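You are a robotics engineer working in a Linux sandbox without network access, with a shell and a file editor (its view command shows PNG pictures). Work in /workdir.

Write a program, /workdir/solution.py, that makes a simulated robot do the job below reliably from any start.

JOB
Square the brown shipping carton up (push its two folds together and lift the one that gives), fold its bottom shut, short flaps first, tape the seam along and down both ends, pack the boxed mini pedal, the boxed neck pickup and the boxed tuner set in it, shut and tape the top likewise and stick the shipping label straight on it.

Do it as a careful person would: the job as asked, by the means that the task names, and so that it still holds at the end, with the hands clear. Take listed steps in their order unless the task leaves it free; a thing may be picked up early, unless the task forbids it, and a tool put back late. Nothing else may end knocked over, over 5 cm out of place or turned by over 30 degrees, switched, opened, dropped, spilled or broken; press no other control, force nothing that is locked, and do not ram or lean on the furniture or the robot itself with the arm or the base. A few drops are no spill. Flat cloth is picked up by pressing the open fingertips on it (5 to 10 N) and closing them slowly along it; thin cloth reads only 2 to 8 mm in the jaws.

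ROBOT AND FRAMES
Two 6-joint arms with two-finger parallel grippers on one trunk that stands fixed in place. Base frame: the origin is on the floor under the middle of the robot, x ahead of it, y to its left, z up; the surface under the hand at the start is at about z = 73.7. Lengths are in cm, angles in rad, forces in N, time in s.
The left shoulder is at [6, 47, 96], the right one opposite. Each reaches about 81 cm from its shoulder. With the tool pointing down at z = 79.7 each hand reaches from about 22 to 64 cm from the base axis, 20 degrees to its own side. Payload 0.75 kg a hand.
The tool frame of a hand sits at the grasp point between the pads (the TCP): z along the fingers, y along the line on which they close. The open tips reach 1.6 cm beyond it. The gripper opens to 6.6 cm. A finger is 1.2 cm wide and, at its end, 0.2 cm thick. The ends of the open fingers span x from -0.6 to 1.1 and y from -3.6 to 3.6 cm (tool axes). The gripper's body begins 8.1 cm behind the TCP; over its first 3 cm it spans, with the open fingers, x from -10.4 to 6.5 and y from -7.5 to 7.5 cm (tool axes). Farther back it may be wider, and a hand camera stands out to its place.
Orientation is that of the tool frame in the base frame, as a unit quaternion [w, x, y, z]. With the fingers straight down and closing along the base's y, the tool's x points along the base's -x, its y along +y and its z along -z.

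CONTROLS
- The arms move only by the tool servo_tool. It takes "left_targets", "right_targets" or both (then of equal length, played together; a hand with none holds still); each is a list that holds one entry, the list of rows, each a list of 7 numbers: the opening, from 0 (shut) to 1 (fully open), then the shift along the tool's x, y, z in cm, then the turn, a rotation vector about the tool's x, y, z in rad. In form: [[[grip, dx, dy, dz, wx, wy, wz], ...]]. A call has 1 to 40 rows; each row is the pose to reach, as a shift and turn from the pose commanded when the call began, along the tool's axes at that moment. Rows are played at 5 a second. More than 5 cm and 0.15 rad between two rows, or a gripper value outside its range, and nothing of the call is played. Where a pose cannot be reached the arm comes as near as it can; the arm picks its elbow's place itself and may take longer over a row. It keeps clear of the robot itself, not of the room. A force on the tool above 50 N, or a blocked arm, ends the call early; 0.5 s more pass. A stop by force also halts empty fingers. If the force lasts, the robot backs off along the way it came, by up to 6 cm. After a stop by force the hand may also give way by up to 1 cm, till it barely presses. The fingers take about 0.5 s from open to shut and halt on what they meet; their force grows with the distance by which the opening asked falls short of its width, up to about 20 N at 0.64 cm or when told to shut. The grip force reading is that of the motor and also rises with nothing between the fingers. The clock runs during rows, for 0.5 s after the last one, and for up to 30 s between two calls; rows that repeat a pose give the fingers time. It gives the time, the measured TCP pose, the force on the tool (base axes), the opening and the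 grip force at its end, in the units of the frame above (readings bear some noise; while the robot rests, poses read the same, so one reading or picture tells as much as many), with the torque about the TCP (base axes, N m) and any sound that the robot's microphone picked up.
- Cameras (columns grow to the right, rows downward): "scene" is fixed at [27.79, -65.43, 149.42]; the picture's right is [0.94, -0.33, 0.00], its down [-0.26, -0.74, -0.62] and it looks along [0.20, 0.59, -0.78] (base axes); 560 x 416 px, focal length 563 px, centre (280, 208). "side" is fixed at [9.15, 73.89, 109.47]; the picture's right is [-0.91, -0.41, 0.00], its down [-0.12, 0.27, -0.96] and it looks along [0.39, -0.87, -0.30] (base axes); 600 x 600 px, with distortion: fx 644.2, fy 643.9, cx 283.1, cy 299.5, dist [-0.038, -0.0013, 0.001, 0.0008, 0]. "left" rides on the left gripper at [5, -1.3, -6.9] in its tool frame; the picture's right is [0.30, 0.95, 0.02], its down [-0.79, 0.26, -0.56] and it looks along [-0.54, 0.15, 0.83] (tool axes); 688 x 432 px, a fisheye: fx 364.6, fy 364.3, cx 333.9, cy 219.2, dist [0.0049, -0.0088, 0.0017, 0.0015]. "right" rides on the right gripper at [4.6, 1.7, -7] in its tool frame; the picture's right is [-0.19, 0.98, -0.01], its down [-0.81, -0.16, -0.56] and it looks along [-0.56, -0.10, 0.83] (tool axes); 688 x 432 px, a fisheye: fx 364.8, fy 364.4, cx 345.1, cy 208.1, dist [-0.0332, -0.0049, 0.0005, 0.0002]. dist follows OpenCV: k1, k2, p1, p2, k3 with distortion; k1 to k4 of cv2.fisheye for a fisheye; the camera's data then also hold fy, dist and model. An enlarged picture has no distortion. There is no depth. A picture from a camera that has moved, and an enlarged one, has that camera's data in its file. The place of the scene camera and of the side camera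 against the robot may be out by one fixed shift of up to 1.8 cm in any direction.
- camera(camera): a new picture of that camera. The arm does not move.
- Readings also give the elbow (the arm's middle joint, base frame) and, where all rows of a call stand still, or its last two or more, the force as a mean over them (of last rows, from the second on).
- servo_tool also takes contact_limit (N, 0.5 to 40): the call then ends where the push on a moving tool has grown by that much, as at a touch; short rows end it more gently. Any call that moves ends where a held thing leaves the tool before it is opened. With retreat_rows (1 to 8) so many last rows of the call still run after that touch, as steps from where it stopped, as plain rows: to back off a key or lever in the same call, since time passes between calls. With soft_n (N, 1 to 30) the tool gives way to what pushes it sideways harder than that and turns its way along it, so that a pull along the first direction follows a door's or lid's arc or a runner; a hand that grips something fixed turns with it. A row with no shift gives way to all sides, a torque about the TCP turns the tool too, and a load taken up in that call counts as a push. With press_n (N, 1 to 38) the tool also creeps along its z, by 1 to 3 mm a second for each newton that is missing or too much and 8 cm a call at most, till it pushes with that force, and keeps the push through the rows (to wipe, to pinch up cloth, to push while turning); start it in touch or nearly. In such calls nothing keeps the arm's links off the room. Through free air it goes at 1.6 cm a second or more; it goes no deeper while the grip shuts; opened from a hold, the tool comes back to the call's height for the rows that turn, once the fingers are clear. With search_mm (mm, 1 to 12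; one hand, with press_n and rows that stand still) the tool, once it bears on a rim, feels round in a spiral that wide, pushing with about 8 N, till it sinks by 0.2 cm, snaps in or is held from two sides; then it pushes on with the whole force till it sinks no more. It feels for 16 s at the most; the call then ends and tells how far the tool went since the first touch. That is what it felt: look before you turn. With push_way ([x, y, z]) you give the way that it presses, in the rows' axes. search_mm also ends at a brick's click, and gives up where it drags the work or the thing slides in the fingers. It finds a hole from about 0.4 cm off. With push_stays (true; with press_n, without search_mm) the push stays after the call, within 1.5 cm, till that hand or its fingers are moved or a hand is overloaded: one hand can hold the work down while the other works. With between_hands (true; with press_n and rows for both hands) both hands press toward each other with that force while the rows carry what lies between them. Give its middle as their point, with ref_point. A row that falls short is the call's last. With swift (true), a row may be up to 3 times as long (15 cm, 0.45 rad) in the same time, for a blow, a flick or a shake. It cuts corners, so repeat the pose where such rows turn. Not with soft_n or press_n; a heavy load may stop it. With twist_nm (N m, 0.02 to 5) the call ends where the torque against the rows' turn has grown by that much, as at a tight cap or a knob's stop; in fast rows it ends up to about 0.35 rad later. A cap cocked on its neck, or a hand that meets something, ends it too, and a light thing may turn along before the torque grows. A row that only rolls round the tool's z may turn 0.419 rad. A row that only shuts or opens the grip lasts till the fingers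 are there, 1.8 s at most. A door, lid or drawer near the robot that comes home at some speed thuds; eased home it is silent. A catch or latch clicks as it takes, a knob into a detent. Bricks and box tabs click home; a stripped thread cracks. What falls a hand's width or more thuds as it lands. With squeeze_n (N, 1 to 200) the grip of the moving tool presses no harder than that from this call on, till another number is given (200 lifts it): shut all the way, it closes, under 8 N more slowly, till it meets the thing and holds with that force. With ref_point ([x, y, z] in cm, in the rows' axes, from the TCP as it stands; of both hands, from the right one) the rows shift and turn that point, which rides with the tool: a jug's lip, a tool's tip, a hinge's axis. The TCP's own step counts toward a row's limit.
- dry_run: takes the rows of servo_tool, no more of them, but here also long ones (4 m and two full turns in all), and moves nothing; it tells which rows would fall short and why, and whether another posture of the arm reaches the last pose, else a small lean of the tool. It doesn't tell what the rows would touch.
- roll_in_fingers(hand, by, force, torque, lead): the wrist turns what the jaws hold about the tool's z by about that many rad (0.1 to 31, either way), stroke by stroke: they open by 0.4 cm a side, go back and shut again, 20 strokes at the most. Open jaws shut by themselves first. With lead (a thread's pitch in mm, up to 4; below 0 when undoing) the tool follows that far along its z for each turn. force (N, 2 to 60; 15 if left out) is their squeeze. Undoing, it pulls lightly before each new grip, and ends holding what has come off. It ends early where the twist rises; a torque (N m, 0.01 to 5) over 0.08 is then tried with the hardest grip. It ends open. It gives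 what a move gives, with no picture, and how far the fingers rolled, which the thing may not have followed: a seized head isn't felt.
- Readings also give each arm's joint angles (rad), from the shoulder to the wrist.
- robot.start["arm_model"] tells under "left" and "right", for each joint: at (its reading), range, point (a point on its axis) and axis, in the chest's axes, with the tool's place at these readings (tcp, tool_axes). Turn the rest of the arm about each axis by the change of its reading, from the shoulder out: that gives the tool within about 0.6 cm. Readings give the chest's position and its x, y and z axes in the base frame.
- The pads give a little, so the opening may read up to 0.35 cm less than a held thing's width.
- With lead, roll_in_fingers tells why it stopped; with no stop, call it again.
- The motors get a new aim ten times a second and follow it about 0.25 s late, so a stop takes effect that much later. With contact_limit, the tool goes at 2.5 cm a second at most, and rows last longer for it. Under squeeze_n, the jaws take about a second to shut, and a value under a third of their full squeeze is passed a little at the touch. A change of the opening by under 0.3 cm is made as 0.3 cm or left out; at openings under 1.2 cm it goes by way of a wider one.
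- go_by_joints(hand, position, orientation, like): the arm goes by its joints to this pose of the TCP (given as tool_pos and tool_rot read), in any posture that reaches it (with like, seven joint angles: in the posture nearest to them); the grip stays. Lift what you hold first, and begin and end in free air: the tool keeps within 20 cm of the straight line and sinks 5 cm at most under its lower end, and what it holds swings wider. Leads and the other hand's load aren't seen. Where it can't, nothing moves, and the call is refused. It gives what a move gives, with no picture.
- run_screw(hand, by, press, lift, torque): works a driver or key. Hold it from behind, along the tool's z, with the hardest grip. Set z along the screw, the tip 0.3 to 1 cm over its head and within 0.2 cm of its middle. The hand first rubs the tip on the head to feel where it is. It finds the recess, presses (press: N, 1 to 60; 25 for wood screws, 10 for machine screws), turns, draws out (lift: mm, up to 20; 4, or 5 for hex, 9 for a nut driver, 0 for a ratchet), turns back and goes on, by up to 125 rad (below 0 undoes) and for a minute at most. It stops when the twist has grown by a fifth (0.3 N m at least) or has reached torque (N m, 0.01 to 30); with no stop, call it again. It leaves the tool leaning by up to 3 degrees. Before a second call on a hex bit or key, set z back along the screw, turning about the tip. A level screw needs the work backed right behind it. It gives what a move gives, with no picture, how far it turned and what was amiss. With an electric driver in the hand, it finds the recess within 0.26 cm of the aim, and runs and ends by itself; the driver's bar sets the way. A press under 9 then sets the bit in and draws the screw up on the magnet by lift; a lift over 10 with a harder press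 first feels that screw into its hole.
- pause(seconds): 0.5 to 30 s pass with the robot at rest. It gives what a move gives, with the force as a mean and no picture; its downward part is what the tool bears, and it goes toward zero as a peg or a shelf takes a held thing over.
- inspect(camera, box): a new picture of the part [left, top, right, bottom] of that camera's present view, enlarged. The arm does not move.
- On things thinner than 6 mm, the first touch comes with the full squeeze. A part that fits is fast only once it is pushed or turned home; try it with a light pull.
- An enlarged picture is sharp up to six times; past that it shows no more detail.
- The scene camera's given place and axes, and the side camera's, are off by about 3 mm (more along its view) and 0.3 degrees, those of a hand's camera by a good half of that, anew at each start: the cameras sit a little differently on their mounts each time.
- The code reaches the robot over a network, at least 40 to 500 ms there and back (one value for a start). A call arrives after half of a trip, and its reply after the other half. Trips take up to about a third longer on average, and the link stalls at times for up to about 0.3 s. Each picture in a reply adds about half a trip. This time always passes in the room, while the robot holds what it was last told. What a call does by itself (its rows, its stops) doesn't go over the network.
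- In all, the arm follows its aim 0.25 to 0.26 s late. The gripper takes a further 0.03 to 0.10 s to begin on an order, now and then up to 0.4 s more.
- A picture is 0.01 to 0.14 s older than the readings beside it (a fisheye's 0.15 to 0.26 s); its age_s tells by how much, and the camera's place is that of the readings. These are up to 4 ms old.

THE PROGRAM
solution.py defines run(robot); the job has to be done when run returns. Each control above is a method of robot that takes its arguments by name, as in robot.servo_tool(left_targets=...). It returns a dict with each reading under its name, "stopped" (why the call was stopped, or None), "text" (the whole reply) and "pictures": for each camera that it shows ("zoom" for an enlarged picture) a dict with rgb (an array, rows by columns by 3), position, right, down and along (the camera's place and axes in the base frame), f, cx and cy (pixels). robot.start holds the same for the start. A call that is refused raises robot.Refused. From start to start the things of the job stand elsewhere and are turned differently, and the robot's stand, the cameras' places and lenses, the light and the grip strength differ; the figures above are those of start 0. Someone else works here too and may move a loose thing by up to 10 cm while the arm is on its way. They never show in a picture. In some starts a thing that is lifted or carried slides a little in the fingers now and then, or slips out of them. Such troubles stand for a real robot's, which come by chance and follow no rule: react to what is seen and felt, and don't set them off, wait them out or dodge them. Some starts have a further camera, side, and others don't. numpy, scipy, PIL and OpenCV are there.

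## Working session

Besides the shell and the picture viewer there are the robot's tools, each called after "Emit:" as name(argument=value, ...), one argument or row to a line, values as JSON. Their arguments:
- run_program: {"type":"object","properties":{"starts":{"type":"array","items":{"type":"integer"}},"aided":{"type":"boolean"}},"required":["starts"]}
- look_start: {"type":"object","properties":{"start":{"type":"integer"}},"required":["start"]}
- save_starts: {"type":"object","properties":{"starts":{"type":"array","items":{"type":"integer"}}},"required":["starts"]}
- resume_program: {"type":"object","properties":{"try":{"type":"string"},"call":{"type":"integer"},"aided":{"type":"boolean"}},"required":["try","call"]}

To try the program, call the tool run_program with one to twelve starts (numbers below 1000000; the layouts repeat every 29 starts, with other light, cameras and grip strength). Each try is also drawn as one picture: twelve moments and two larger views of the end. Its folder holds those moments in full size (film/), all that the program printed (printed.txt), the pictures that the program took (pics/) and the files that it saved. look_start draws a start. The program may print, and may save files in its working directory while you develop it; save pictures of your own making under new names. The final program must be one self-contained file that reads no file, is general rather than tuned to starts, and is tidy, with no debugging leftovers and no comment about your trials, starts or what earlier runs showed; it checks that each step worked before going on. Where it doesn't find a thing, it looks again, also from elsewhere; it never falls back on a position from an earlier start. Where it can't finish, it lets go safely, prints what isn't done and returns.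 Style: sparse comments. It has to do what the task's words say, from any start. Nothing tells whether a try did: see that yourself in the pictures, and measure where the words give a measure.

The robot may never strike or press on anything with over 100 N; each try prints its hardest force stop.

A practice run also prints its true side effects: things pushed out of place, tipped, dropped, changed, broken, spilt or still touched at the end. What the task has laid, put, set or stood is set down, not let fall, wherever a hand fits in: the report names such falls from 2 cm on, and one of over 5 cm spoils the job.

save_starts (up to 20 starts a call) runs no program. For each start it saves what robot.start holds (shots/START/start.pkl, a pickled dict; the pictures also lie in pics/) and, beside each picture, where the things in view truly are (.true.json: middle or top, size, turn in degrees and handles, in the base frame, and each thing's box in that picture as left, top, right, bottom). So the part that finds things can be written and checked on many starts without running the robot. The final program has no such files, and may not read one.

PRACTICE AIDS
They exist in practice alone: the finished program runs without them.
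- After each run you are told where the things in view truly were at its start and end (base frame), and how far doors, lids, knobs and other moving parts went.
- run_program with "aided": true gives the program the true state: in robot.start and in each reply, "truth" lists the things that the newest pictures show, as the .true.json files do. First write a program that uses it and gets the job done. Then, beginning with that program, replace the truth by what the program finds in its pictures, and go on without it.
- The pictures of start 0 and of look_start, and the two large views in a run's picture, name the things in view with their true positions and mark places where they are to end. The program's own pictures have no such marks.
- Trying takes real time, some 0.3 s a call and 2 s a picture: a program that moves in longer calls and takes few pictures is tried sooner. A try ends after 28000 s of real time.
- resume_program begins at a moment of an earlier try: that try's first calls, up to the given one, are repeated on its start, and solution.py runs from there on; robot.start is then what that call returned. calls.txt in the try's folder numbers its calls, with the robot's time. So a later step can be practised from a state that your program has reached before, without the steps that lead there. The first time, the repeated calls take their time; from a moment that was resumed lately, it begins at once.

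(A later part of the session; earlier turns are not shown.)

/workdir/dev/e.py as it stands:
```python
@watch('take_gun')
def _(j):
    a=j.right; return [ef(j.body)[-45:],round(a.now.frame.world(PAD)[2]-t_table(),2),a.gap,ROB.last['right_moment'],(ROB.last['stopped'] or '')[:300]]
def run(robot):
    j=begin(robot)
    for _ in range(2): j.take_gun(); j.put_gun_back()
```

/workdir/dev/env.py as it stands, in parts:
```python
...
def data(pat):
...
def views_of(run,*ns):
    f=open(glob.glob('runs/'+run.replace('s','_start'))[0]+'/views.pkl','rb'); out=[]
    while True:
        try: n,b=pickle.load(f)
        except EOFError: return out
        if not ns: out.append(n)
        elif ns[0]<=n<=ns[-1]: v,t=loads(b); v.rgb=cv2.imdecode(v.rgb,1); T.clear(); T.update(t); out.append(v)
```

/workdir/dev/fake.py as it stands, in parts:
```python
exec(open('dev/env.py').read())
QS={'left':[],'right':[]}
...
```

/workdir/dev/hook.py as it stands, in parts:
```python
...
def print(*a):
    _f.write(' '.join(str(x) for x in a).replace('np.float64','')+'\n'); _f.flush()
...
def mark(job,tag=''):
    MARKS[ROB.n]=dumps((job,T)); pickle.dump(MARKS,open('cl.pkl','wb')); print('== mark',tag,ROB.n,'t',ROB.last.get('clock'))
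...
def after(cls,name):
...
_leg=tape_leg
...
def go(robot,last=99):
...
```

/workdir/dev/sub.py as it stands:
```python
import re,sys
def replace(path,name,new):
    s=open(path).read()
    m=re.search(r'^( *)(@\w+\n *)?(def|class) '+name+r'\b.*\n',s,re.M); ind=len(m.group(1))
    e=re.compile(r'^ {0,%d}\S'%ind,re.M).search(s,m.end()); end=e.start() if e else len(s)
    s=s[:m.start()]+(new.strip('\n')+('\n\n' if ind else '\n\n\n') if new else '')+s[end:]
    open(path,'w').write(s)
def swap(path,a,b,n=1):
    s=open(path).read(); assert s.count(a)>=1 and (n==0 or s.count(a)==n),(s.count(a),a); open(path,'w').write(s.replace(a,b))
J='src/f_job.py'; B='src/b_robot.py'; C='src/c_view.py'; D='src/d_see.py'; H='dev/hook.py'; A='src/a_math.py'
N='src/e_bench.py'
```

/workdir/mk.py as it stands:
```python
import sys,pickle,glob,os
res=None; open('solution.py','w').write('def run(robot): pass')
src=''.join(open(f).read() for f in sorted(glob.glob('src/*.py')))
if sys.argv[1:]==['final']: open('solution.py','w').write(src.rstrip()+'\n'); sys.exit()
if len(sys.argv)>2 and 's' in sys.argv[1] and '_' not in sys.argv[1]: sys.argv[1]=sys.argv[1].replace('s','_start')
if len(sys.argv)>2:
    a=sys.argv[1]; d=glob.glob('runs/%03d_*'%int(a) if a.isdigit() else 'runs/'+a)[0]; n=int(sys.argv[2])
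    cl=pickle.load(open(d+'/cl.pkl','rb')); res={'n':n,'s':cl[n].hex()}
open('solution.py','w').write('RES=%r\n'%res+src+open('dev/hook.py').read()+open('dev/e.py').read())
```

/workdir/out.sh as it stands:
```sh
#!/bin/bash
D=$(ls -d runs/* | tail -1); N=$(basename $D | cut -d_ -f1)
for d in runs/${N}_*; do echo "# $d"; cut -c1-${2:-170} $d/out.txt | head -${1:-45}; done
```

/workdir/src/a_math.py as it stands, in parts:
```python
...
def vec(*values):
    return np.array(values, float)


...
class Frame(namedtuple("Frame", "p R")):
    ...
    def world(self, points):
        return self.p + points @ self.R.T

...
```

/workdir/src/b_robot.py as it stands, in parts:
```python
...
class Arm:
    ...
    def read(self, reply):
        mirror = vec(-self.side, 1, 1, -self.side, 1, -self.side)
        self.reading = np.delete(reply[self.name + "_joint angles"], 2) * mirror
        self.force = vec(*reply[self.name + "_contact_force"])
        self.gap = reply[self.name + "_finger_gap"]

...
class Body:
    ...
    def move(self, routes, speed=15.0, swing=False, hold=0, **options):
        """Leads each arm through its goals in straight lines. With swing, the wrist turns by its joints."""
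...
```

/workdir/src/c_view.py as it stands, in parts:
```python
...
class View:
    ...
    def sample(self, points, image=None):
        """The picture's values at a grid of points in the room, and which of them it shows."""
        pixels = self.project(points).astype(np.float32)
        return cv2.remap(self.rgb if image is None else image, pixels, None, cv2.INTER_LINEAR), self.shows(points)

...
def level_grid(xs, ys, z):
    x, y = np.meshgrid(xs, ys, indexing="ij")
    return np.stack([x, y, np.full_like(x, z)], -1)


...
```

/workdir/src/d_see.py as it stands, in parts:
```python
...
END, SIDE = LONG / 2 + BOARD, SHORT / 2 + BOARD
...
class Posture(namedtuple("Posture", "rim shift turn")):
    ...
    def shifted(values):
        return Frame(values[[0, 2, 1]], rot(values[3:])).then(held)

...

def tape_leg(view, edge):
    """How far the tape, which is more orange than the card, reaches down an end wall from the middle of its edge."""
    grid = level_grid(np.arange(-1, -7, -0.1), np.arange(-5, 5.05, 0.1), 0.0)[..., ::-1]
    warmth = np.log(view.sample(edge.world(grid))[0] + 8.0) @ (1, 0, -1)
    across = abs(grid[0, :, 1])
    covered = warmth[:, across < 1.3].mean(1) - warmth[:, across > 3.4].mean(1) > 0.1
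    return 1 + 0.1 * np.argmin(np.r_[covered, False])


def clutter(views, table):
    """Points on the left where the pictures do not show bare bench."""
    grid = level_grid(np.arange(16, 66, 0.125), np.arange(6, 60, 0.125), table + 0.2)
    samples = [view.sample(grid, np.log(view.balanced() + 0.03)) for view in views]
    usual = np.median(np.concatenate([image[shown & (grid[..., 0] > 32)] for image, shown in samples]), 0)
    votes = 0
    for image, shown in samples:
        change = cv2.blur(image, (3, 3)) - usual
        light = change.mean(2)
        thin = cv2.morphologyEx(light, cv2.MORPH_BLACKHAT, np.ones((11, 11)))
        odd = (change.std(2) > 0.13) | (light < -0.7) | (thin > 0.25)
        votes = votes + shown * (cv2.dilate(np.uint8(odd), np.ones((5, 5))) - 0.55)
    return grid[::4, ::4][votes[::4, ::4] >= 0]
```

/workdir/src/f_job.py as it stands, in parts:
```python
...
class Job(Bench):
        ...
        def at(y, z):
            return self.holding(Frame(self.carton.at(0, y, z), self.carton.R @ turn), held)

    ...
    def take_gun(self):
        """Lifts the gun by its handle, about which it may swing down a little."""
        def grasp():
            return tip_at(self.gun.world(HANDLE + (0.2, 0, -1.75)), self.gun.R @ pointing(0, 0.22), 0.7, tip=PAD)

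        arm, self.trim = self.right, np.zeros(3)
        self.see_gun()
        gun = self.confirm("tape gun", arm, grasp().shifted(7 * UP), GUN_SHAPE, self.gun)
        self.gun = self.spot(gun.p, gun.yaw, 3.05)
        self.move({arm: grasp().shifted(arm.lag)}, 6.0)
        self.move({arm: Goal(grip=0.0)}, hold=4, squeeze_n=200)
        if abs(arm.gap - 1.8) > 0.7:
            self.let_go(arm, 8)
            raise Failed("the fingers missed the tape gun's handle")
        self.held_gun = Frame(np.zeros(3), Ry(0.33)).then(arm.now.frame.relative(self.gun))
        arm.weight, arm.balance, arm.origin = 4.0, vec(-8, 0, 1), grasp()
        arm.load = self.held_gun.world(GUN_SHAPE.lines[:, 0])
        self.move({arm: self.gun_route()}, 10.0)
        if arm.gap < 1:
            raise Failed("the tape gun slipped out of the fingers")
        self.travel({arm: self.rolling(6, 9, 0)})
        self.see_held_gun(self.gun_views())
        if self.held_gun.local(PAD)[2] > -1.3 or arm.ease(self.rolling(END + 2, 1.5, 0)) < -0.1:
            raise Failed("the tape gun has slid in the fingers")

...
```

Emit:
resume_program(
  try="122_start14",
  call=163,
  aided=true,
)

```text
start 14: the program ran to its end; ended at 475 s after 38 calls; force stops 0; side effects: none; picture: runs/131_start14/film.png
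truly, at the start (base frame, cm): brown shipping carton middle [44.8, -11.0, 74.2], turned -71.0 degrees; boxed mini pedal middle [30.3, 27.1, 76.1], turned 102.0 degrees; brown shipping carton inside top [40.6, -12.4, 82.8], turned -71.0 degrees; boxed neck pickup middle [41.3, 17.6, 75.8], turned -89.0 degrees; boxed tuner set middle [31.8, 7.5, 75.9], turned -101.0 degrees; shipping label middle [51.9, 20.9, 81.5], turned -85.0 degrees; brown shipping carton left bottom flap middle [35.2, -10.5, 74.9], turned to 0.0 degrees (shut 90.0, open 0.0); brown shipping carton front bottom flap middle [35.9, -14.0, 74.2], turned to 0.0 degrees (shut 90.0, open 0.0); brown shipping carton left wall middle [43.7, -7.7, 74.9], turned to 2.0 degrees (shut 90.0, open 0.0); brown shipping carton back bottom flap middle [41.3, -30.1, 75.2], turned to 0.0 degrees (shut 90.0, open 0.0); label feeder middle [54.5, 21.2, 77.7], turned -85.0 degrees; brown shipping carton back wall middle [50.2, -27.1, 75.2], turned to 178.0 degrees (shut 90.0, open 0.0); brown shipping carton left top flap middle [52.2, -4.8, 74.9], turned to 0.0 degrees (shut 90.0, open 0.0); brown shipping carton right bottom flap middle [42.8, -33.3, 74.5], turned to -0.0 degrees (shut 90.0, open 0.0); brown shipping carton front top flap middle [53.7, -8.0, 74.2], turned to 0.0 degrees (shut 90.0, open 0.0); power plug middle [38.9, 39.2, 74.6], turned -126.0 degrees
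truly, at the end (base frame, cm): brown shipping carton middle [37.9, -13.3, 87.6], turned -26.0 degrees; boxed mini pedal middle [30.3, 27.1, 76.1], turned 102.0 degrees; brown shipping carton inside top [41.7, -5.5, 92.1], turned -26.0 degrees; boxed neck pickup middle [41.1, 25.8, 75.8], turned 91.0 degrees; boxed tuner set middle [47.4, 35.7, 75.9], turned -1.0 degrees; shipping label middle [51.9, 20.9, 81.5], turned -85.0 degrees; red tape gun middle [51.8, -47.1, 76.9], turned -12.0 degrees; brown shipping carton back bottom flap middle [44.6, -1.0, 95.4], turned to 51.5 degrees (shut 90.0, open 0.0); brown shipping carton left bottom flap middle [34.8, -2.3, 92.4], turned to 89.2 degrees (shut 90.0, open 0.0); brown shipping carton front bottom flap middle [39.4, -10.2, 95.4], turned to 51.4 degrees (shut 90.0, open 0.0); brown shipping carton right bottom flap middle [49.1, -8.9, 92.4], turned to 89.2 degrees (shut 90.0, open 0.0); brown shipping carton left wall middle [31.0, -0.3, 87.6], turned to 87.7 degrees (shut 90.0, open 0.0); brown shipping carton front top flap middle [37.9, -13.2, 78.3], turned to 0.6 degrees (shut 90.0, open 0.0); brown shipping carton back wall middle [46.0, 2.1, 87.6], turned to 92.3 degrees (shut 90.0, open 0.0); brown shipping carton right wall middle [53.0, -10.9, 87.6], turned to 87.7 degrees (shut 90.0, open 0.0); brown shipping carton right top flap middle [52.9, -10.9, 78.7], turned to -0.0 degrees (shut 90.0, open 0.0)
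truly, parts that move: brown shipping carton left bottom flap turns from 90 (shut) to 0 (open) degrees: 0 at the start, 0 to 148.6 on the way, 89.2 at the end; brown shipping carton front bottom flap turns from 90 (shut) to 0 (open) degrees: 0 at the start, -0.7 to 90.3 on the way, 51.4 at the end; brown shipping carton left wall turns from 90 (shut) to 0 (open) degrees: 2 at the start, 2 to 135 on the way, 87.7 at the end; brown shipping carton back bottom flap turns from 90 (shut) to 0 (open) degrees: 0 at the start, 0 to 90.3 on the way, 51.5 at the end; brown shipping carton back wall turns from 90 (shut) to 0 (open) degrees: 178 at the start, 45 to 178 on the way, 92.3 at the end; brown shipping carton left top flap turns from 90 (shut) to 0 (open) degrees: 0 at the start, 0 to 0 on the way, -0 at the end; brown shipping carton right bottom flap turns from 90 (shut) to 0 (open) degrees: -0 at the start, -0 to 148.6 on the way, 89.2 at the end; brown shipping carton front top flap turns from 90 (shut) to 0 (open) degrees: 0 at the start, -1.3 to 2 on the way, 0.6 at the end
```

```bash
cd /workdir && ./out.sh 40 420
```

```text
# runs/131_start14
 w take_gun 164 .  6.] r lag=[-0.1 -0.   0.2] F=[-9.  0. -0.] 19.64 6.6 [0.09, 0.35, 0.02] 
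 see gun 165 [0.4, 0.1] [-0.1 -0.1 -0.1] 0.8
 w take_gun 166 .  5.] r lag=[ 0.  -0.1 -0.1] F=[ 2. -1.  5.] 7.12 4.6 [0.07, 0.33, -0.04] 
 confirm [0.31] [0.1 0.  0.1] -0.1
 w take_gun 168 .  5.] r lag=[ 0.1 -0.1 -0.2] F=[-7.  1. 15.] 0.18 4.59 [-0.18, 0.66, -0.26] 
 w take_gun 169 .  5.] r lag=[-0.   0.6 -0.2] F=[-4. -2. 12.] 0.2 2.02 [0.15, 0.52, 0.07] 
 w take_gun 170 .  6.] r lag=[ 0.  -0.1  0.3] F=[15. -2. -5.] 29.65 2.02 [0.05, 0.17, 0.26] 
 w take_gun 171 5.] r lag=[-0.  -0.  -0.1] F=[-11.   2. -11.] 46.84 2.02 [0.25, -0.16, -0.19] 
 w take_gun 172  -6.  6.] r lag=[ 0.2  0.1 -0.3] F=[6. 2. 2.] 46.69 2.02 [-0.17, 0.17, 0.25] 
 w take_gun 173  7. -12.] r lag=[ 0.2  0.1 -0.3] F=[5. 3. 2.] 46.66 2.02 [-0.18, 0.18, 0.26] 
 w take_gun 175 16.  11.] r lag=[ 0.2  0.1 -0.3] F=[5. 3. 2.] 46.66 2.01 [-0.17, 0.18, 0.26] 
 held [0.4] [-0.5 -1.1 -0.6] [ 0.03 -0.09 -0.03]
   roller err [0.16 0.03 0.44] piv 0.46 pad -3.0
 w take_gun 183   12.] r lag=[ 0.1 -0.  -0. ] F=[ 1.  0. -7.] 19.77 6.6 [-0.11, -0.3, 0.03] 
 see gun 184 [0.4, 0.11] [-0.1 -0.1 -0.1] 1.0
 w take_gun 185    9.] r lag=[ 0.  -0.1  0.1] F=[ 2. -0.  6.] 6.93 4.6 [0.05, 0.32, -0.09] 
 confirm [0.34] [-0.  -0.   0.2] -0.2
 w take_gun 187   11.] r lag=[ 0.1 -0.2  0. ] F=[ 1. -1.  8.] 0.17 4.6 [-0.04, 0.4, -0.07] 
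 w take_gun 188 14.  11.] r lag=[0.1 0.2 0. ] F=[ 1. -2.  9.] 0.15 2.02 [0.06, 0.53, -0.01] 
 w take_gun 189   10.] r lag=[-0.1  0.   0.3] F=[15. -2. -4.] 29.78 1.99 [0.0, 0.21, 0.27] 
 w take_gun 190 1.] r lag=[ 0.2 -0.  -0. ] F=[-12.   1. -12.] 46.93 1.99 [0.27, -0.09, -0.21] 
 w take_gun 191 13.  11.] r lag=[ 0.3 -0.1 -0.7] F=[2. 0. 2.] 47.33 1.99 [-0.24, 0.2, 0.24] 
 w take_gun 192  -9. 12.] r lag=[ 0.4 -0.1 -0.6] F=[3. 1. 2.] 47.17 1.99 [-0.24, 0.21, 0.28] 
 w take_gun 194 12.   9.] r lag=[ 0.4 -0.1 -0.6] F=[4. 1. 2.] 47.17 1.99 [-0.26, 0.2, 0.25] 
 held [0.4] [-0.3 -0.4 -0.3] [ 0.06  0.01 -0.05]
   roller err [ 0.09 -0.04 -0.04] piv 0.55 pad -3.1
```

```bash
cd /workdir && cat > /tmp/p.py <<'E'
exec(open('dev/sub.py').read())
swap(J,"self.move({arm: grasp().shifted(arm.lag)}, 6.0)","self.move({arm: grasp().shifted(arm.lag * (1, 1, 0))}, 6.0)")
swap(J,"HANDLE + (0.2, 0, -1.75)","HANDLE + (0.2, 0, -1.7)")
replace(D,'tape_leg','''
def tape_leg(view, edge):
    """How far the tape, which is more orange than the card, reaches down an end wall from the middle of its edge."""
    def reach(across):
        left, middle, right = (warmth[:, abs(across - y) < half].mean(1) for y, half in ((4, 0.7), (0, 1.3), (-4, 0.7)))
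        return 1 + 0.1 * np.argmin(np.r_[middle - np.maximum(left, right) > 0.1, False])

    grid = level_grid(np.arange(-1, -7, -0.1), np.arange(-7.5, 7.55, 0.1), 0.0)[..., ::-1]
    warmth = np.log(view.sample(edge.world(grid))[0] + 8.0) @ (1, 0, -1)
    return max(reach(grid[0, :, 1] - shift) for shift in np.linspace(-2.8, 2.8, 9))
''')
E
cp src/d_see.py /tmp/d_old.py; python3 /tmp/p.py; cat > /tmp/t.py <<'E'
exec(open('dev/env.py').read())
import re
s=open('/tmp/d_old.py').read(); exec(s[s.index('def tape_leg'):s.index('def clutter')].replace('tape_leg','old'))
n=0
for k,d in data('122*/*ends 107*/*ends 10[0-6]*/*ends 09*/*ends'):
    p=d['prior']; c=p['carton']; E=[Frame(c.at(x,0,p['posture'].rim),c.R) for x in(END,-END)]
    a,b=[vec(*map(f,d['views'],E)) for f in(old,_leg)]; n+=1
    if abs(a-b).max()>.25 or a.min()<3.5: print(k,a,b)
    if k.startswith('122s0 271'): V=views_of('122s0',260,272); print([(v.arm.name,round(_leg(v,E[v.arm.name=='left']),1)) for v in V])
print(n)
E
python3 /tmp/t.py
```

```text
090s4 284_ends [1.5 1. ] [3.1 1. ]
094s4 277_ends [1.  6.2] [1.  6.3]
095s5 319_ends [1.  3.7] [1. 1.]
095s5 440_ends [1.  2.3] [1. 1.]
095s5 561_ends [1. 1.] [1. 1.]
107s19 530_ends [7.  2.3] [7.  2.3]
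107s19 613_ends [7.  2.3] [7.  2.3]
107s19 697_ends [7.  2.3] [7.  2.3]
[('right', np.float64(2.5)), ('right', np.float64(3.8)), ('left', np.float64(6.1)), ('right', np.float64(3.4)), ('left', np.float64(6.4)), ('right', np.float64(4.4)), ('left', np.float64(5.9))]
52
```

```bash
cd /workdir && echo "run=go" > dev/e.py && python3 mk.py final && python3 -m pyflakes solution.py 2>&1 | head; python3 -c "import ast;ast.parse(open('solution.py').read())"; wc -l solution.py; df -h . | tail -1
```

```text
python3.13: No module named pyflakes
1914 solution.py
/dev/vda        252G  8.2G   73G  11% /
```

Emit:
run_program(
  starts=[46,47,48],
)

```text
start 46: the program ran to its end; ended at 1548 s after 673 calls; force stops 0; side effects: none; picture: runs/132_start46/film.png
truly, at the start (base frame, cm): brown shipping carton middle [45.4, -8.5, 74.3], turned -87.0 degrees; boxed mini pedal middle [44.4, 16.1, 76.2], turned -87.0 degrees; brown shipping carton inside top [40.9, -8.8, 83.0], turned -87.0 degrees; boxed neck pickup middle [26.6, 3.3, 75.9], turned 68.0 degrees; boxed tuner set middle [30.3, 17.2, 76.0], turned 96.0 degrees; shipping label middle [57.5, 13.7, 81.6], turned -52.0 degrees; brown shipping carton left bottom flap middle [36.2, -5.5, 75.0], turned to 0.0 degrees (shut 90.0, open 0.0); brown shipping carton front bottom flap middle [36.0, -9.0, 74.3], turned to 0.0 degrees (shut 90.0, open 0.0); brown shipping carton back bottom flap middle [36.9, -26.0, 75.3], turned to 0.0 degrees (shut 90.0, open 0.0); brown shipping carton left wall middle [45.2, -5.0, 75.0], turned to 2.0 degrees (shut 90.0, open 0.0); brown shipping carton back wall middle [46.3, -25.5, 75.3], turned to 178.0 degrees (shut 90.0, open 0.0); brown shipping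 carton right bottom flap middle [37.5, -29.5, 74.6], turned to -0.0 degrees (shut 90.0, open 0.0); power plug middle [34.2, 30.4, 74.7], turned -139.0 degrees; brown shipping carton right wall middle [46.5, -29.0, 74.6], turned to 2.0 degrees (shut 90.0, open 0.0); brown shipping carton left top flap middle [54.2, -4.5, 75.0], turned to 0.0 degrees (shut 90.0, open 0.0); brown shipping carton front top flap middle [54.7, -8.0, 74.3], turned to 0.0 degrees (shut 90.0, open 0.0)
truly, at the end (base frame, cm): brown shipping carton middle [38.4, -13.9, 79.4], turned 150.0 degrees; boxed mini pedal middle [44.0, -3.7, 76.6], turned 60.0 degrees; brown shipping carton inside top [42.7, -6.4, 74.9], turned 150.0 degrees; boxed neck pickup middle [39.5, -11.1, 76.6], turned 148.0 degrees; boxed tuner set middle [43.9, -4.5, 80.6], turned 57.0 degrees; shipping label middle [57.5, 13.7, 81.6], turned -52.0 degrees; brown shipping carton front top flap middle [38.4, -13.9, 88.8], turned to 0.7 degrees (shut 90.0, open 0.0); power plug middle [34.2, 30.4, 74.7], turned -139.0 degrees; power lead middle [25.5, 38.8, 74.4]; power plug middle [34.8, 40.1, 74.7], turned -121.0 degrees; patch plug middle [30.4, 46.7, 74.8], turned -127.0 degrees; red tape gun middle [42.4, -47.9, 77.0], turned -49.0 degrees; patch plug middle [34.4, 52.2, 74.8], turned -120.0 degrees; brown shipping carton left top flap middle [49.2, -10.3, 83.9], turned to 91.4 degrees (shut 90.0, open 0.0); patch lead middle [24.1, 55.1, 74.5]; power plug middle [35.4, 56.1, 74.7], turned -86.0 degrees
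truly, parts that move: brown shipping carton left bottom flap turns from 90 (shut) to 0 (open) degrees: 0 at the start, 0 to 149.6 on the way, 89.7 at the end; brown shipping carton front bottom flap turns from 90 (shut) to 0 (open) degrees: 0 at the start, -0.7 to 90.3 on the way, 90 at the end; brown shipping carton back bottom flap turns from 90 (shut) to 0 (open) degrees: 0 at the start, 0 to 90.3 on the way, 90 at the end; brown shipping carton left wall turns from 90 (shut) to 0 (open) degrees: 2 at the start, 2 to 135 on the way, 87.8 at the end; brown shipping carton back wall turns from 90 (shut) to 0 (open) degrees: 178 at the start, 45 to 178 on the way, 92.2 at the end; brown shipping carton right bottom flap turns from 90 (shut) to 0 (open) degrees: -0 at the start, -0 to 148 on the way, 89.7 at the end; brown shipping carton right wall turns from 90 (shut) to 0 (open) degrees: 2 at the start, 2 to 135 on the way, 87.8 at the end; brown shipping carton left top flap turns from 90 (shut) to 0 (open) degrees: 0 at the start, 0 to 150.5 on the way, 91.4 at the end
Setback: the mini pedal was not seen in the hand
Setback: the tuner set is not where it was
Setback: it did not come out right
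Setback: it did not come out right
Setback: it did not come out right
Gave up, because it did not come out right. Not done: folding the top shut, taping the top, sticking the label on

start 47: the program ran to its end; ended at 1145 s after 573 calls; force stops 0; side effects: none; picture: runs/132_start47/film.png
truly, at the start (base frame, cm): brown shipping carton middle [42.1, -1.2, 74.1], turned -104.0 degrees; boxed mini pedal middle [55.9, 17.9, 76.0], turned -85.0 degrees; brown shipping carton inside top [37.8, -0.1, 82.7], turned -104.0 degrees; boxed neck pickup middle [44.3, 24.9, 75.7], turned -97.0 degrees; boxed tuner set middle [35.5, 24.6, 75.8], turned -99.0 degrees; shipping label middle [67.7, 20.9, 81.4], turned -128.0 degrees; power lead middle [42.5, 44.2, 74.2]; power plug middle [50.8, 45.4, 74.5], turned -116.0 degrees; power plug middle [53.8, 42.7, 74.5], turned -81.0 degrees; patch lead middle [43.7, 51.0, 74.5]; brown shipping carton back bottom flap middle [28.8, -15.3, 75.1], turned to 0.0 degrees (shut 90.0, open 0.0); patch plug middle [54.2, 53.4, 74.6], turned -55.0 degrees; brown shipping carton front bottom flap middle [33.0, 1.1, 74.1], turned to 0.0 degrees (shut 90.0, open 0.0); brown shipping carton right bottom flap middle [28.3, -18.8, 74.4], turned to -0.0 degrees (shut 90.0, open 0.0); brown shipping carton left bottom flap middle [34.3, 4.4, 74.8], turned to 0.0 degrees (shut 90.0, open 0.0); brown shipping carton back wall middle [37.9, -17.7, 75.1], turned to 178.0 degrees (shut 90.0, open 0.0)
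truly, at the end (base frame, cm): brown shipping carton middle [37.8, -14.3, 79.1], turned 154.0 degrees; boxed mini pedal middle [42.5, -3.8, 76.3], turned -116.0 degrees; brown shipping carton inside top [41.6, -6.5, 74.7], turned 154.0 degrees; boxed neck pickup middle [38.8, -11.7, 76.4], turned -26.0 degrees; boxed tuner set middle [42.4, -4.4, 80.3], turned 64.0 degrees; shipping label middle [43.1, -2.7, 84.4], turned -117.0 degrees; brown shipping carton front top flap middle [39.7, -10.4, 84.2], turned to 90.2 degrees (shut 90.0, open 0.0); red tape gun middle [47.0, -43.0, 76.8], turned 65.0 degrees; power lead middle [42.5, 44.2, 74.2]; brown shipping carton left top flap middle [48.3, -9.9, 83.8], turned to 90.0 degrees (shut 90.0, open 0.0); patch lead middle [43.7, 51.0, 74.5]; brown shipping carton right top flap middle [34.3, -2.7, 83.8], turned to 90.0 degrees (shut 90.0, open 0.0); power plug middle [50.8, 45.4, 74.5], turned -116.0 degrees; brown shipping carton back top flap middle [42.9, -2.3, 84.2], turned to 90.3 degrees (shut 90.0, open 0.0); power plug middle [53.8, 42.7, 74.5], turned -81.0 degrees; brown shipping carton front bottom flap middle [39.7, -10.4, 74.1], turned to 90.0 degrees (shut 90.0, open 0.0)
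truly, parts that move: brown shipping carton back bottom flap turns from 90 (shut) to 0 (open) degrees: 0 at the start, 0 to 90.3 on the way, 90 at the end; brown shipping carton front bottom flap turns from 90 (shut) to 0 (open) degrees: 0 at the start, -0.3 to 90.3 on the way, 90 at the end; brown shipping carton right bottom flap turns from 90 (shut) to 0 (open) degrees: -0 at the start, -0 to 149.1 on the way, 89.7 at the end; brown shipping carton left bottom flap turns from 90 (shut) to 0 (open) degrees: 0 at the start, 0 to 150.2 on the way, 89.7 at the end; brown shipping carton back wall turns from 90 (shut) to 0 (open) degrees: 178 at the start, 45 to 178 on the way, 92.2 at the end; brown shipping carton right wall turns from 90 (shut) to 0 (open) degrees: 2 at the start, 2 to 135 on the way, 87.8 at the end; brown shipping carton back top flap turns from 90 (shut) to 0 (open) degrees: 0 at the start, -0.9 to 90.3 on the way, 90.3 at the end; brown shipping carton right top flap turns from 90 (shut) to 0 (open) degrees: -0 at the start, -0.7 to 149.3 on the way, 90 at the end

start 48: the program ran to its end; ended at 1396 s after 574 calls; force stops 4, the hardest at 50 N; side effects: ship gun on the floor; picture: runs/132_start48/film.png
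truly, at the start (base frame, cm): brown shipping carton middle [45.7, -3.4, 73.9], turned -83.0 degrees; boxed mini pedal middle [49.0, 23.1, 75.8], turned 107.0 degrees; brown shipping carton inside top [41.3, -3.9, 82.5], turned -83.0 degrees; boxed neck pickup middle [38.2, 17.3, 75.5], turned 72.0 degrees; boxed tuner set middle [62.6, 8.5, 75.6], turned -95.0 degrees; shipping label middle [59.7, 23.0, 81.2], turned -83.0 degrees; brown shipping carton front bottom flap middle [36.4, -4.5, 73.9], turned to 0.0 degrees (shut 90.0, open 0.0); brown shipping carton left bottom flap middle [36.4, -1.0, 74.5], turned to 0.0 degrees (shut 90.0, open 0.0); brown shipping carton back bottom flap middle [38.4, -21.4, 74.8], turned to 0.0 degrees (shut 90.0, open 0.0); brown shipping carton left wall middle [45.3, 0.1, 74.5], turned to 2.0 degrees (shut 90.0, open 0.0); brown shipping carton right bottom flap middle [39.2, -24.8, 74.2], turned to -0.0 degrees (shut 90.0, open 0.0); brown shipping carton back wall middle [47.8, -20.3, 74.8], turned to 178.0 degrees (shut 90.0, open 0.0); brown shipping carton right wall middle [48.2, -23.8, 74.2], turned to 2.0 degrees (shut 90.0, open 0.0); brown shipping carton left top flap middle [54.2, 1.2, 74.5], turned to 0.0 degrees (shut 90.0, open 0.0); brown shipping carton front top flap middle [55.1, -2.3, 73.9], turned to 0.0 degrees (shut 90.0, open 0.0); brown shipping carton back top flap middle [57.1, -19.1, 74.8], turned to 0.0 degrees (shut 90.0, open 0.0)
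truly, at the end (base frame, cm): brown shipping carton middle [42.4, -16.2, 87.3], turned -20.0 degrees; boxed mini pedal middle [45.1, 26.0, 75.8], turned 141.0 degrees; brown shipping carton inside top [45.4, -8.1, 91.8], turned -20.0 degrees; boxed neck pickup middle [37.2, 19.9, 75.5], turned -64.0 degrees; boxed tuner set middle [62.6, 8.5, 75.6], turned -95.0 degrees; shipping label middle [59.7, 23.0, 81.2], turned -83.0 degrees; brown shipping carton front bottom flap middle [43.9, -12.2, 92.4], turned to 90.2 degrees (shut 90.0, open 0.0); brown shipping carton left bottom flap middle [38.2, -5.6, 92.0], turned to 90.0 degrees (shut 90.0, open 0.0); power lead middle [32.5, 39.8, 73.9]; brown shipping carton left wall middle [34.2, -4.0, 87.3], turned to 87.7 degrees (shut 90.0, open 0.0); brown shipping carton right bottom flap middle [53.1, -10.8, 92.0], turned to 90.0 degrees (shut 90.0, open 0.0); power plug middle [42.9, 38.5, 74.2], turned -83.0 degrees; brown shipping carton front top flap middle [42.4, -16.2, 77.9], turned to 0.8 degrees (shut 90.0, open 0.0); brown shipping carton back bottom flap middle [47.5, -4.2, 92.4], turned to 90.2 degrees (shut 90.0, open 0.0); power plug middle [42.3, 43.6, 74.2], turned -83.0 degrees; patch plug middle [39.9, 47.6, 74.4], turned -106.0 degrees
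truly, parts that move: brown shipping carton front bottom flap turns from 90 (shut) to 0 (open) degrees: 0 at the start, -0.8 to 90.3 on the way, 90.2 at the end; brown shipping carton left bottom flap turns from 90 (shut) to 0 (open) degrees: 0 at the start, 0 to 150.3 on the way, 90 at the end; brown shipping carton back bottom flap turns from 90 (shut) to 0 (open) degrees: 0 at the start, 0 to 90.3 on the way, 90.2 at the end; brown shipping carton left wall turns from 90 (shut) to 0 (open) degrees: 2 at the start, 2 to 135 on the way, 87.7 at the end; brown shipping carton right bottom flap turns from 90 (shut) to 0 (open) degrees: -0 at the start, -0 to 148.4 on the way, 90 at the end; brown shipping carton back wall turns from 90 (shut) to 0 (open) degrees: 178 at the start, 45 to 178 on the way, 92.3 at the end; brown shipping carton right wall turns from 90 (shut) to 0 (open) degrees: 2 at the start, 2 to 135 on the way, 87.7 at the end; brown shipping carton left top flap turns from 90 (shut) to 0 (open) degrees: 0 at the start, 0 to 0.4 on the way, 0.4 at the end
Setback: an arm was held up on its way
Gave up, because the right wrist would not turn. Not done: taping the bottom, turning the carton over, packing the three boxes, folding the top shut, taping the top, sticking the label on
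The hands may not be clear: the right wrist would not turn
```

View /workdir/runs/132_start48/film.png

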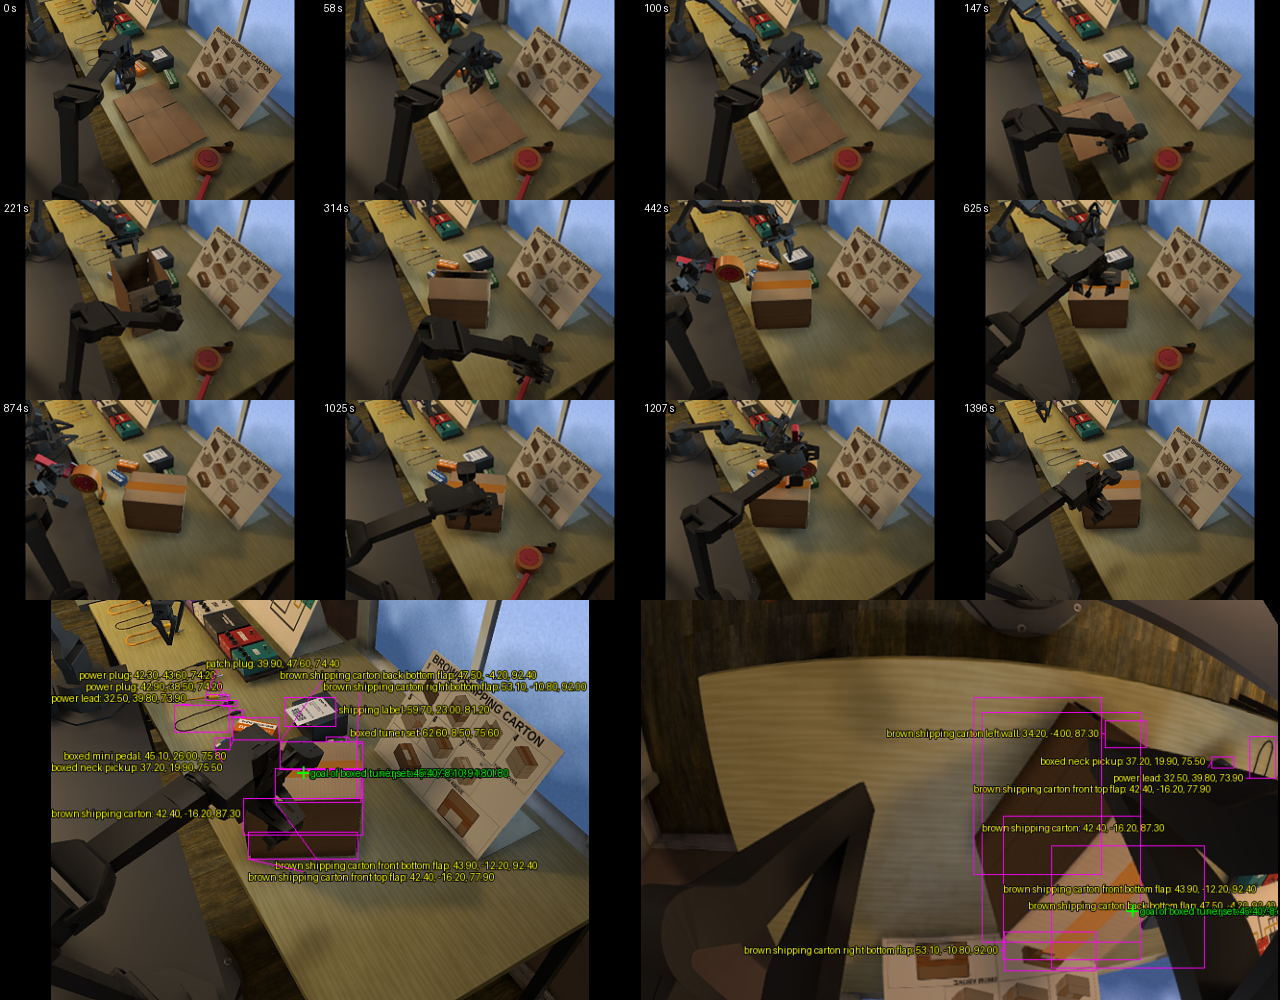

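```bash
cd /workdir && grep -n -E 'go_by|stop' runs/132_start48/calls.txt | cut -d: -f2 | awk '{printf "%s(%s) ",$1,$2}' | cut -c1-1500; echo; ls runs/132_start48/pics | wc -l; ls runs/132_start48/pics | grep png | tail -30 | tr '\n' ' '; awk '{printf "%s", ($4=="camera"?"c":($4=="servo_tool"?".":"J"))} NR%100==0{print " " NR}' runs/132_start48/calls.txt
```

```text
1(0.8) 2(1.7) 283(546.8) 284(547.6) 294(576.2) 295(577.0) 356(782.6) 357(783.4) 375(838.9) 376(839.7) 392(884.1) 393(884.9) 409(930.5) 410(931.3) 514(1250.8) 515(1251.6) 530(1302.7) 531(1303.5) 548(1359.5) 551(1362.5) 552(1363.3) 556(1368.0) 557(1368.8) 561(1374.5) 562(1375.3) 565(1380.2) 

246
433_left.png 437_left.png 451_left.png 455_left.png 484_left.png 485_right.png 489_left.png 490_right.png 495_right.png 496_left.png 498_right.png 499_left.png 501_right.png 502_left.png 511_left.png 512_right.png 516_left.png 517_right.png 519_right.png 521_right.png 528_left.png 532_left.png 535_left.png 539_left.png 562_left.png 565_left.png 579_left.png 582_left.png 598_left.png 601_left.png JJ.cc.cc.cc.cc.cc.cc.cc.ccc.c.c....c.......c.c....c.......cc....cc.............................cc.cc 100
.......cc.cc................cc.cc.......cc.cc.............cc.cc.c.c......c.c.c..c................... 200
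.c.c..........c.c.........c.c.........c.c.....................cc.cc.cc..cc..cc....JJ...cc.cc.JJ..... 300
.cc...cc.c.c......c..c..c...c.....................c..c.JJ............c..c.JJ..........c..c.JJ....... 400
...c..c.JJ........................cc...cc...cc.cc.cc.......cc...cc.c.c......c..c..c...c............. 500
........c..c.JJ.........c..c.JJ...........c..c.J..JJ...JJ...JJ..J...
```

```bash
cd /workdir && cat > /tmp/t.py <<'E'
import cv2,glob,numpy as np,sys
calls=[int(l.split()[0]) for l in open('runs/132_start48/calls.txt') if 'camera' in l]
P=sorted(glob.glob('runs/132_start48/pics/*.png')); P=[p for p in P if not p.split('/')[-1].startswith('000')]
print(len(calls),len(P)); M=dict(zip(calls,P))
ns=[n for n in calls if 262<=n<=292]; print(ns)
ims=[cv2.resize(cv2.imread(M[n])[::-1,::-1],(400,250),interpolation=cv2.INTER_AREA) for n in ns[:12]]
ims+=[0*ims[0]]*(-len(ims)%4); cv2.imwrite('m.png',np.vstack([np.hstack(ims[i:i+4]) for i in range(0,len(ims),4)]))
E
python3 /tmp/t.py; sed -n '240,300p' runs/132_start48/calls.txt | awk '{printf "%s:%s%s ",$1,$2,substr($4,1,1)}'
```

```text
119 119
[263, 264, 266, 267, 269, 270, 273, 274, 277, 278, 288, 289, 291, 292]
240:459.5s 241:459.6c 242:463.0s 243:465.4s 244:466.6s 245:468.2s 246:469.2s 247:470.4s 248:472.0s 249:473.2s 250:474.4s 251:478.0s 252:480.4s 253:481.8s 254:482.6s 255:488.8s 256:497.4s 257:498.4s 258:500.2s 259:501.4s 260:502.9s 261:503.9s 262:507.4s 263:507.4c 264:507.6c 265:510.2s 266:510.3c 267:510.4c 268:518.6s 269:518.7c 270:518.8c 271:519.6s 272:521.5s 273:521.5c 274:521.7c 275:522.5s 276:525.1s 277:525.2c 278:525.3c 279:526.4s 280:531.3s 281:540.0s 282:546.0s 283:546.8g 284:547.6g 285:556.3s 286:562.3s 287:566.3s 288:566.4c 289:566.5c 290:569.1s 291:569.2c 292:569.4c 293:575.4s 294:576.2g 295:577.0g 296:585.8s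 297:593.7s 298:597.0s 299:600.0s 300:608.6s 
```

View /workdir/m.png

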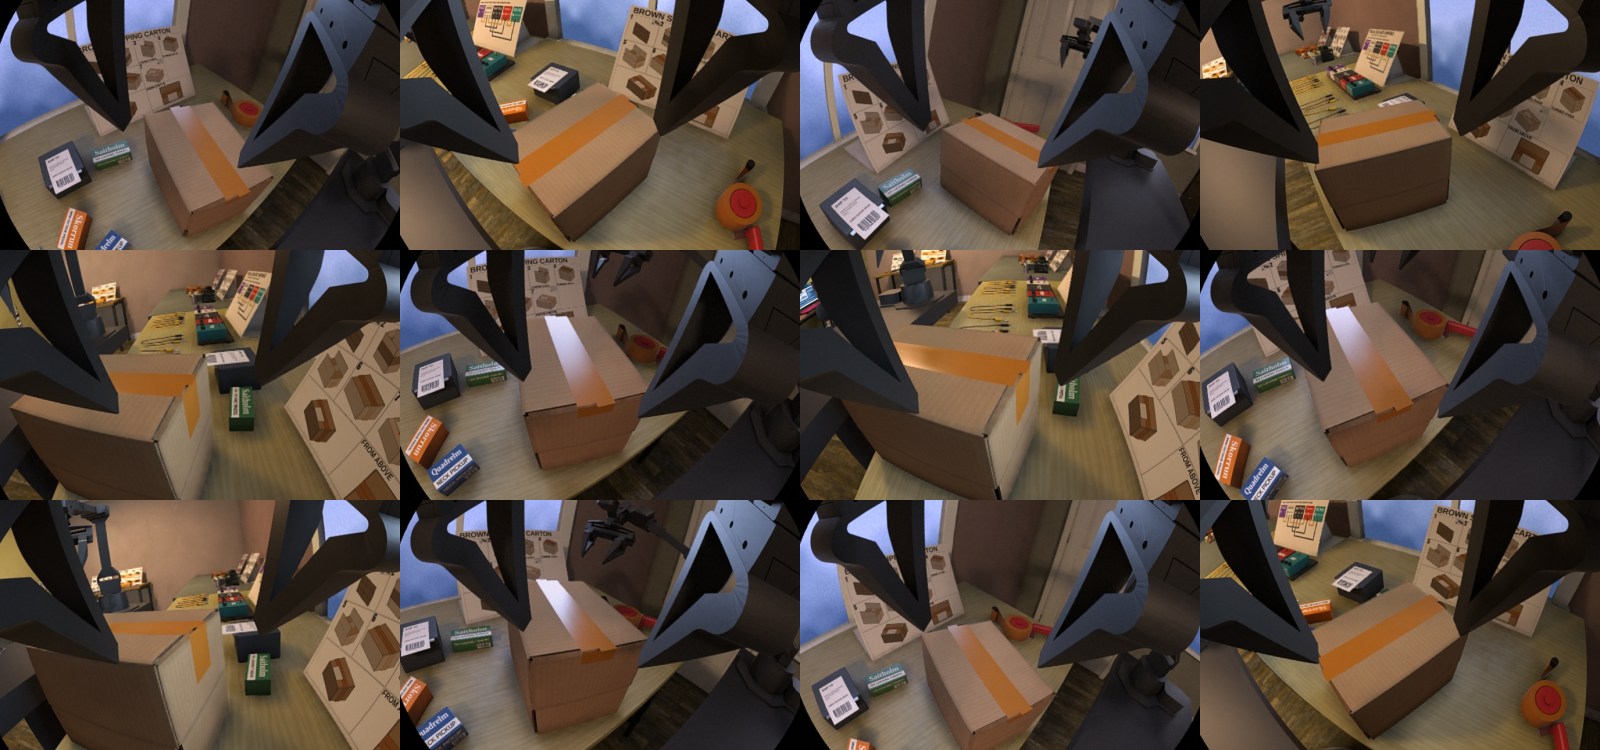

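```bash
cd /workdir && cat > dev/e.py <<'E'
tape_report=tape_detail
_t=Job.tape_near_end
def tape_near_end(j): mark(j,'near'); _t(j)
Job.tape_near_end=tape_near_end
@after(Job,'taped')
def _(j,r): mark(j,'taped'); raise SystemError
def run(robot): go(robot,4)
E
python3 mk.py
```

```text
(no output)
```

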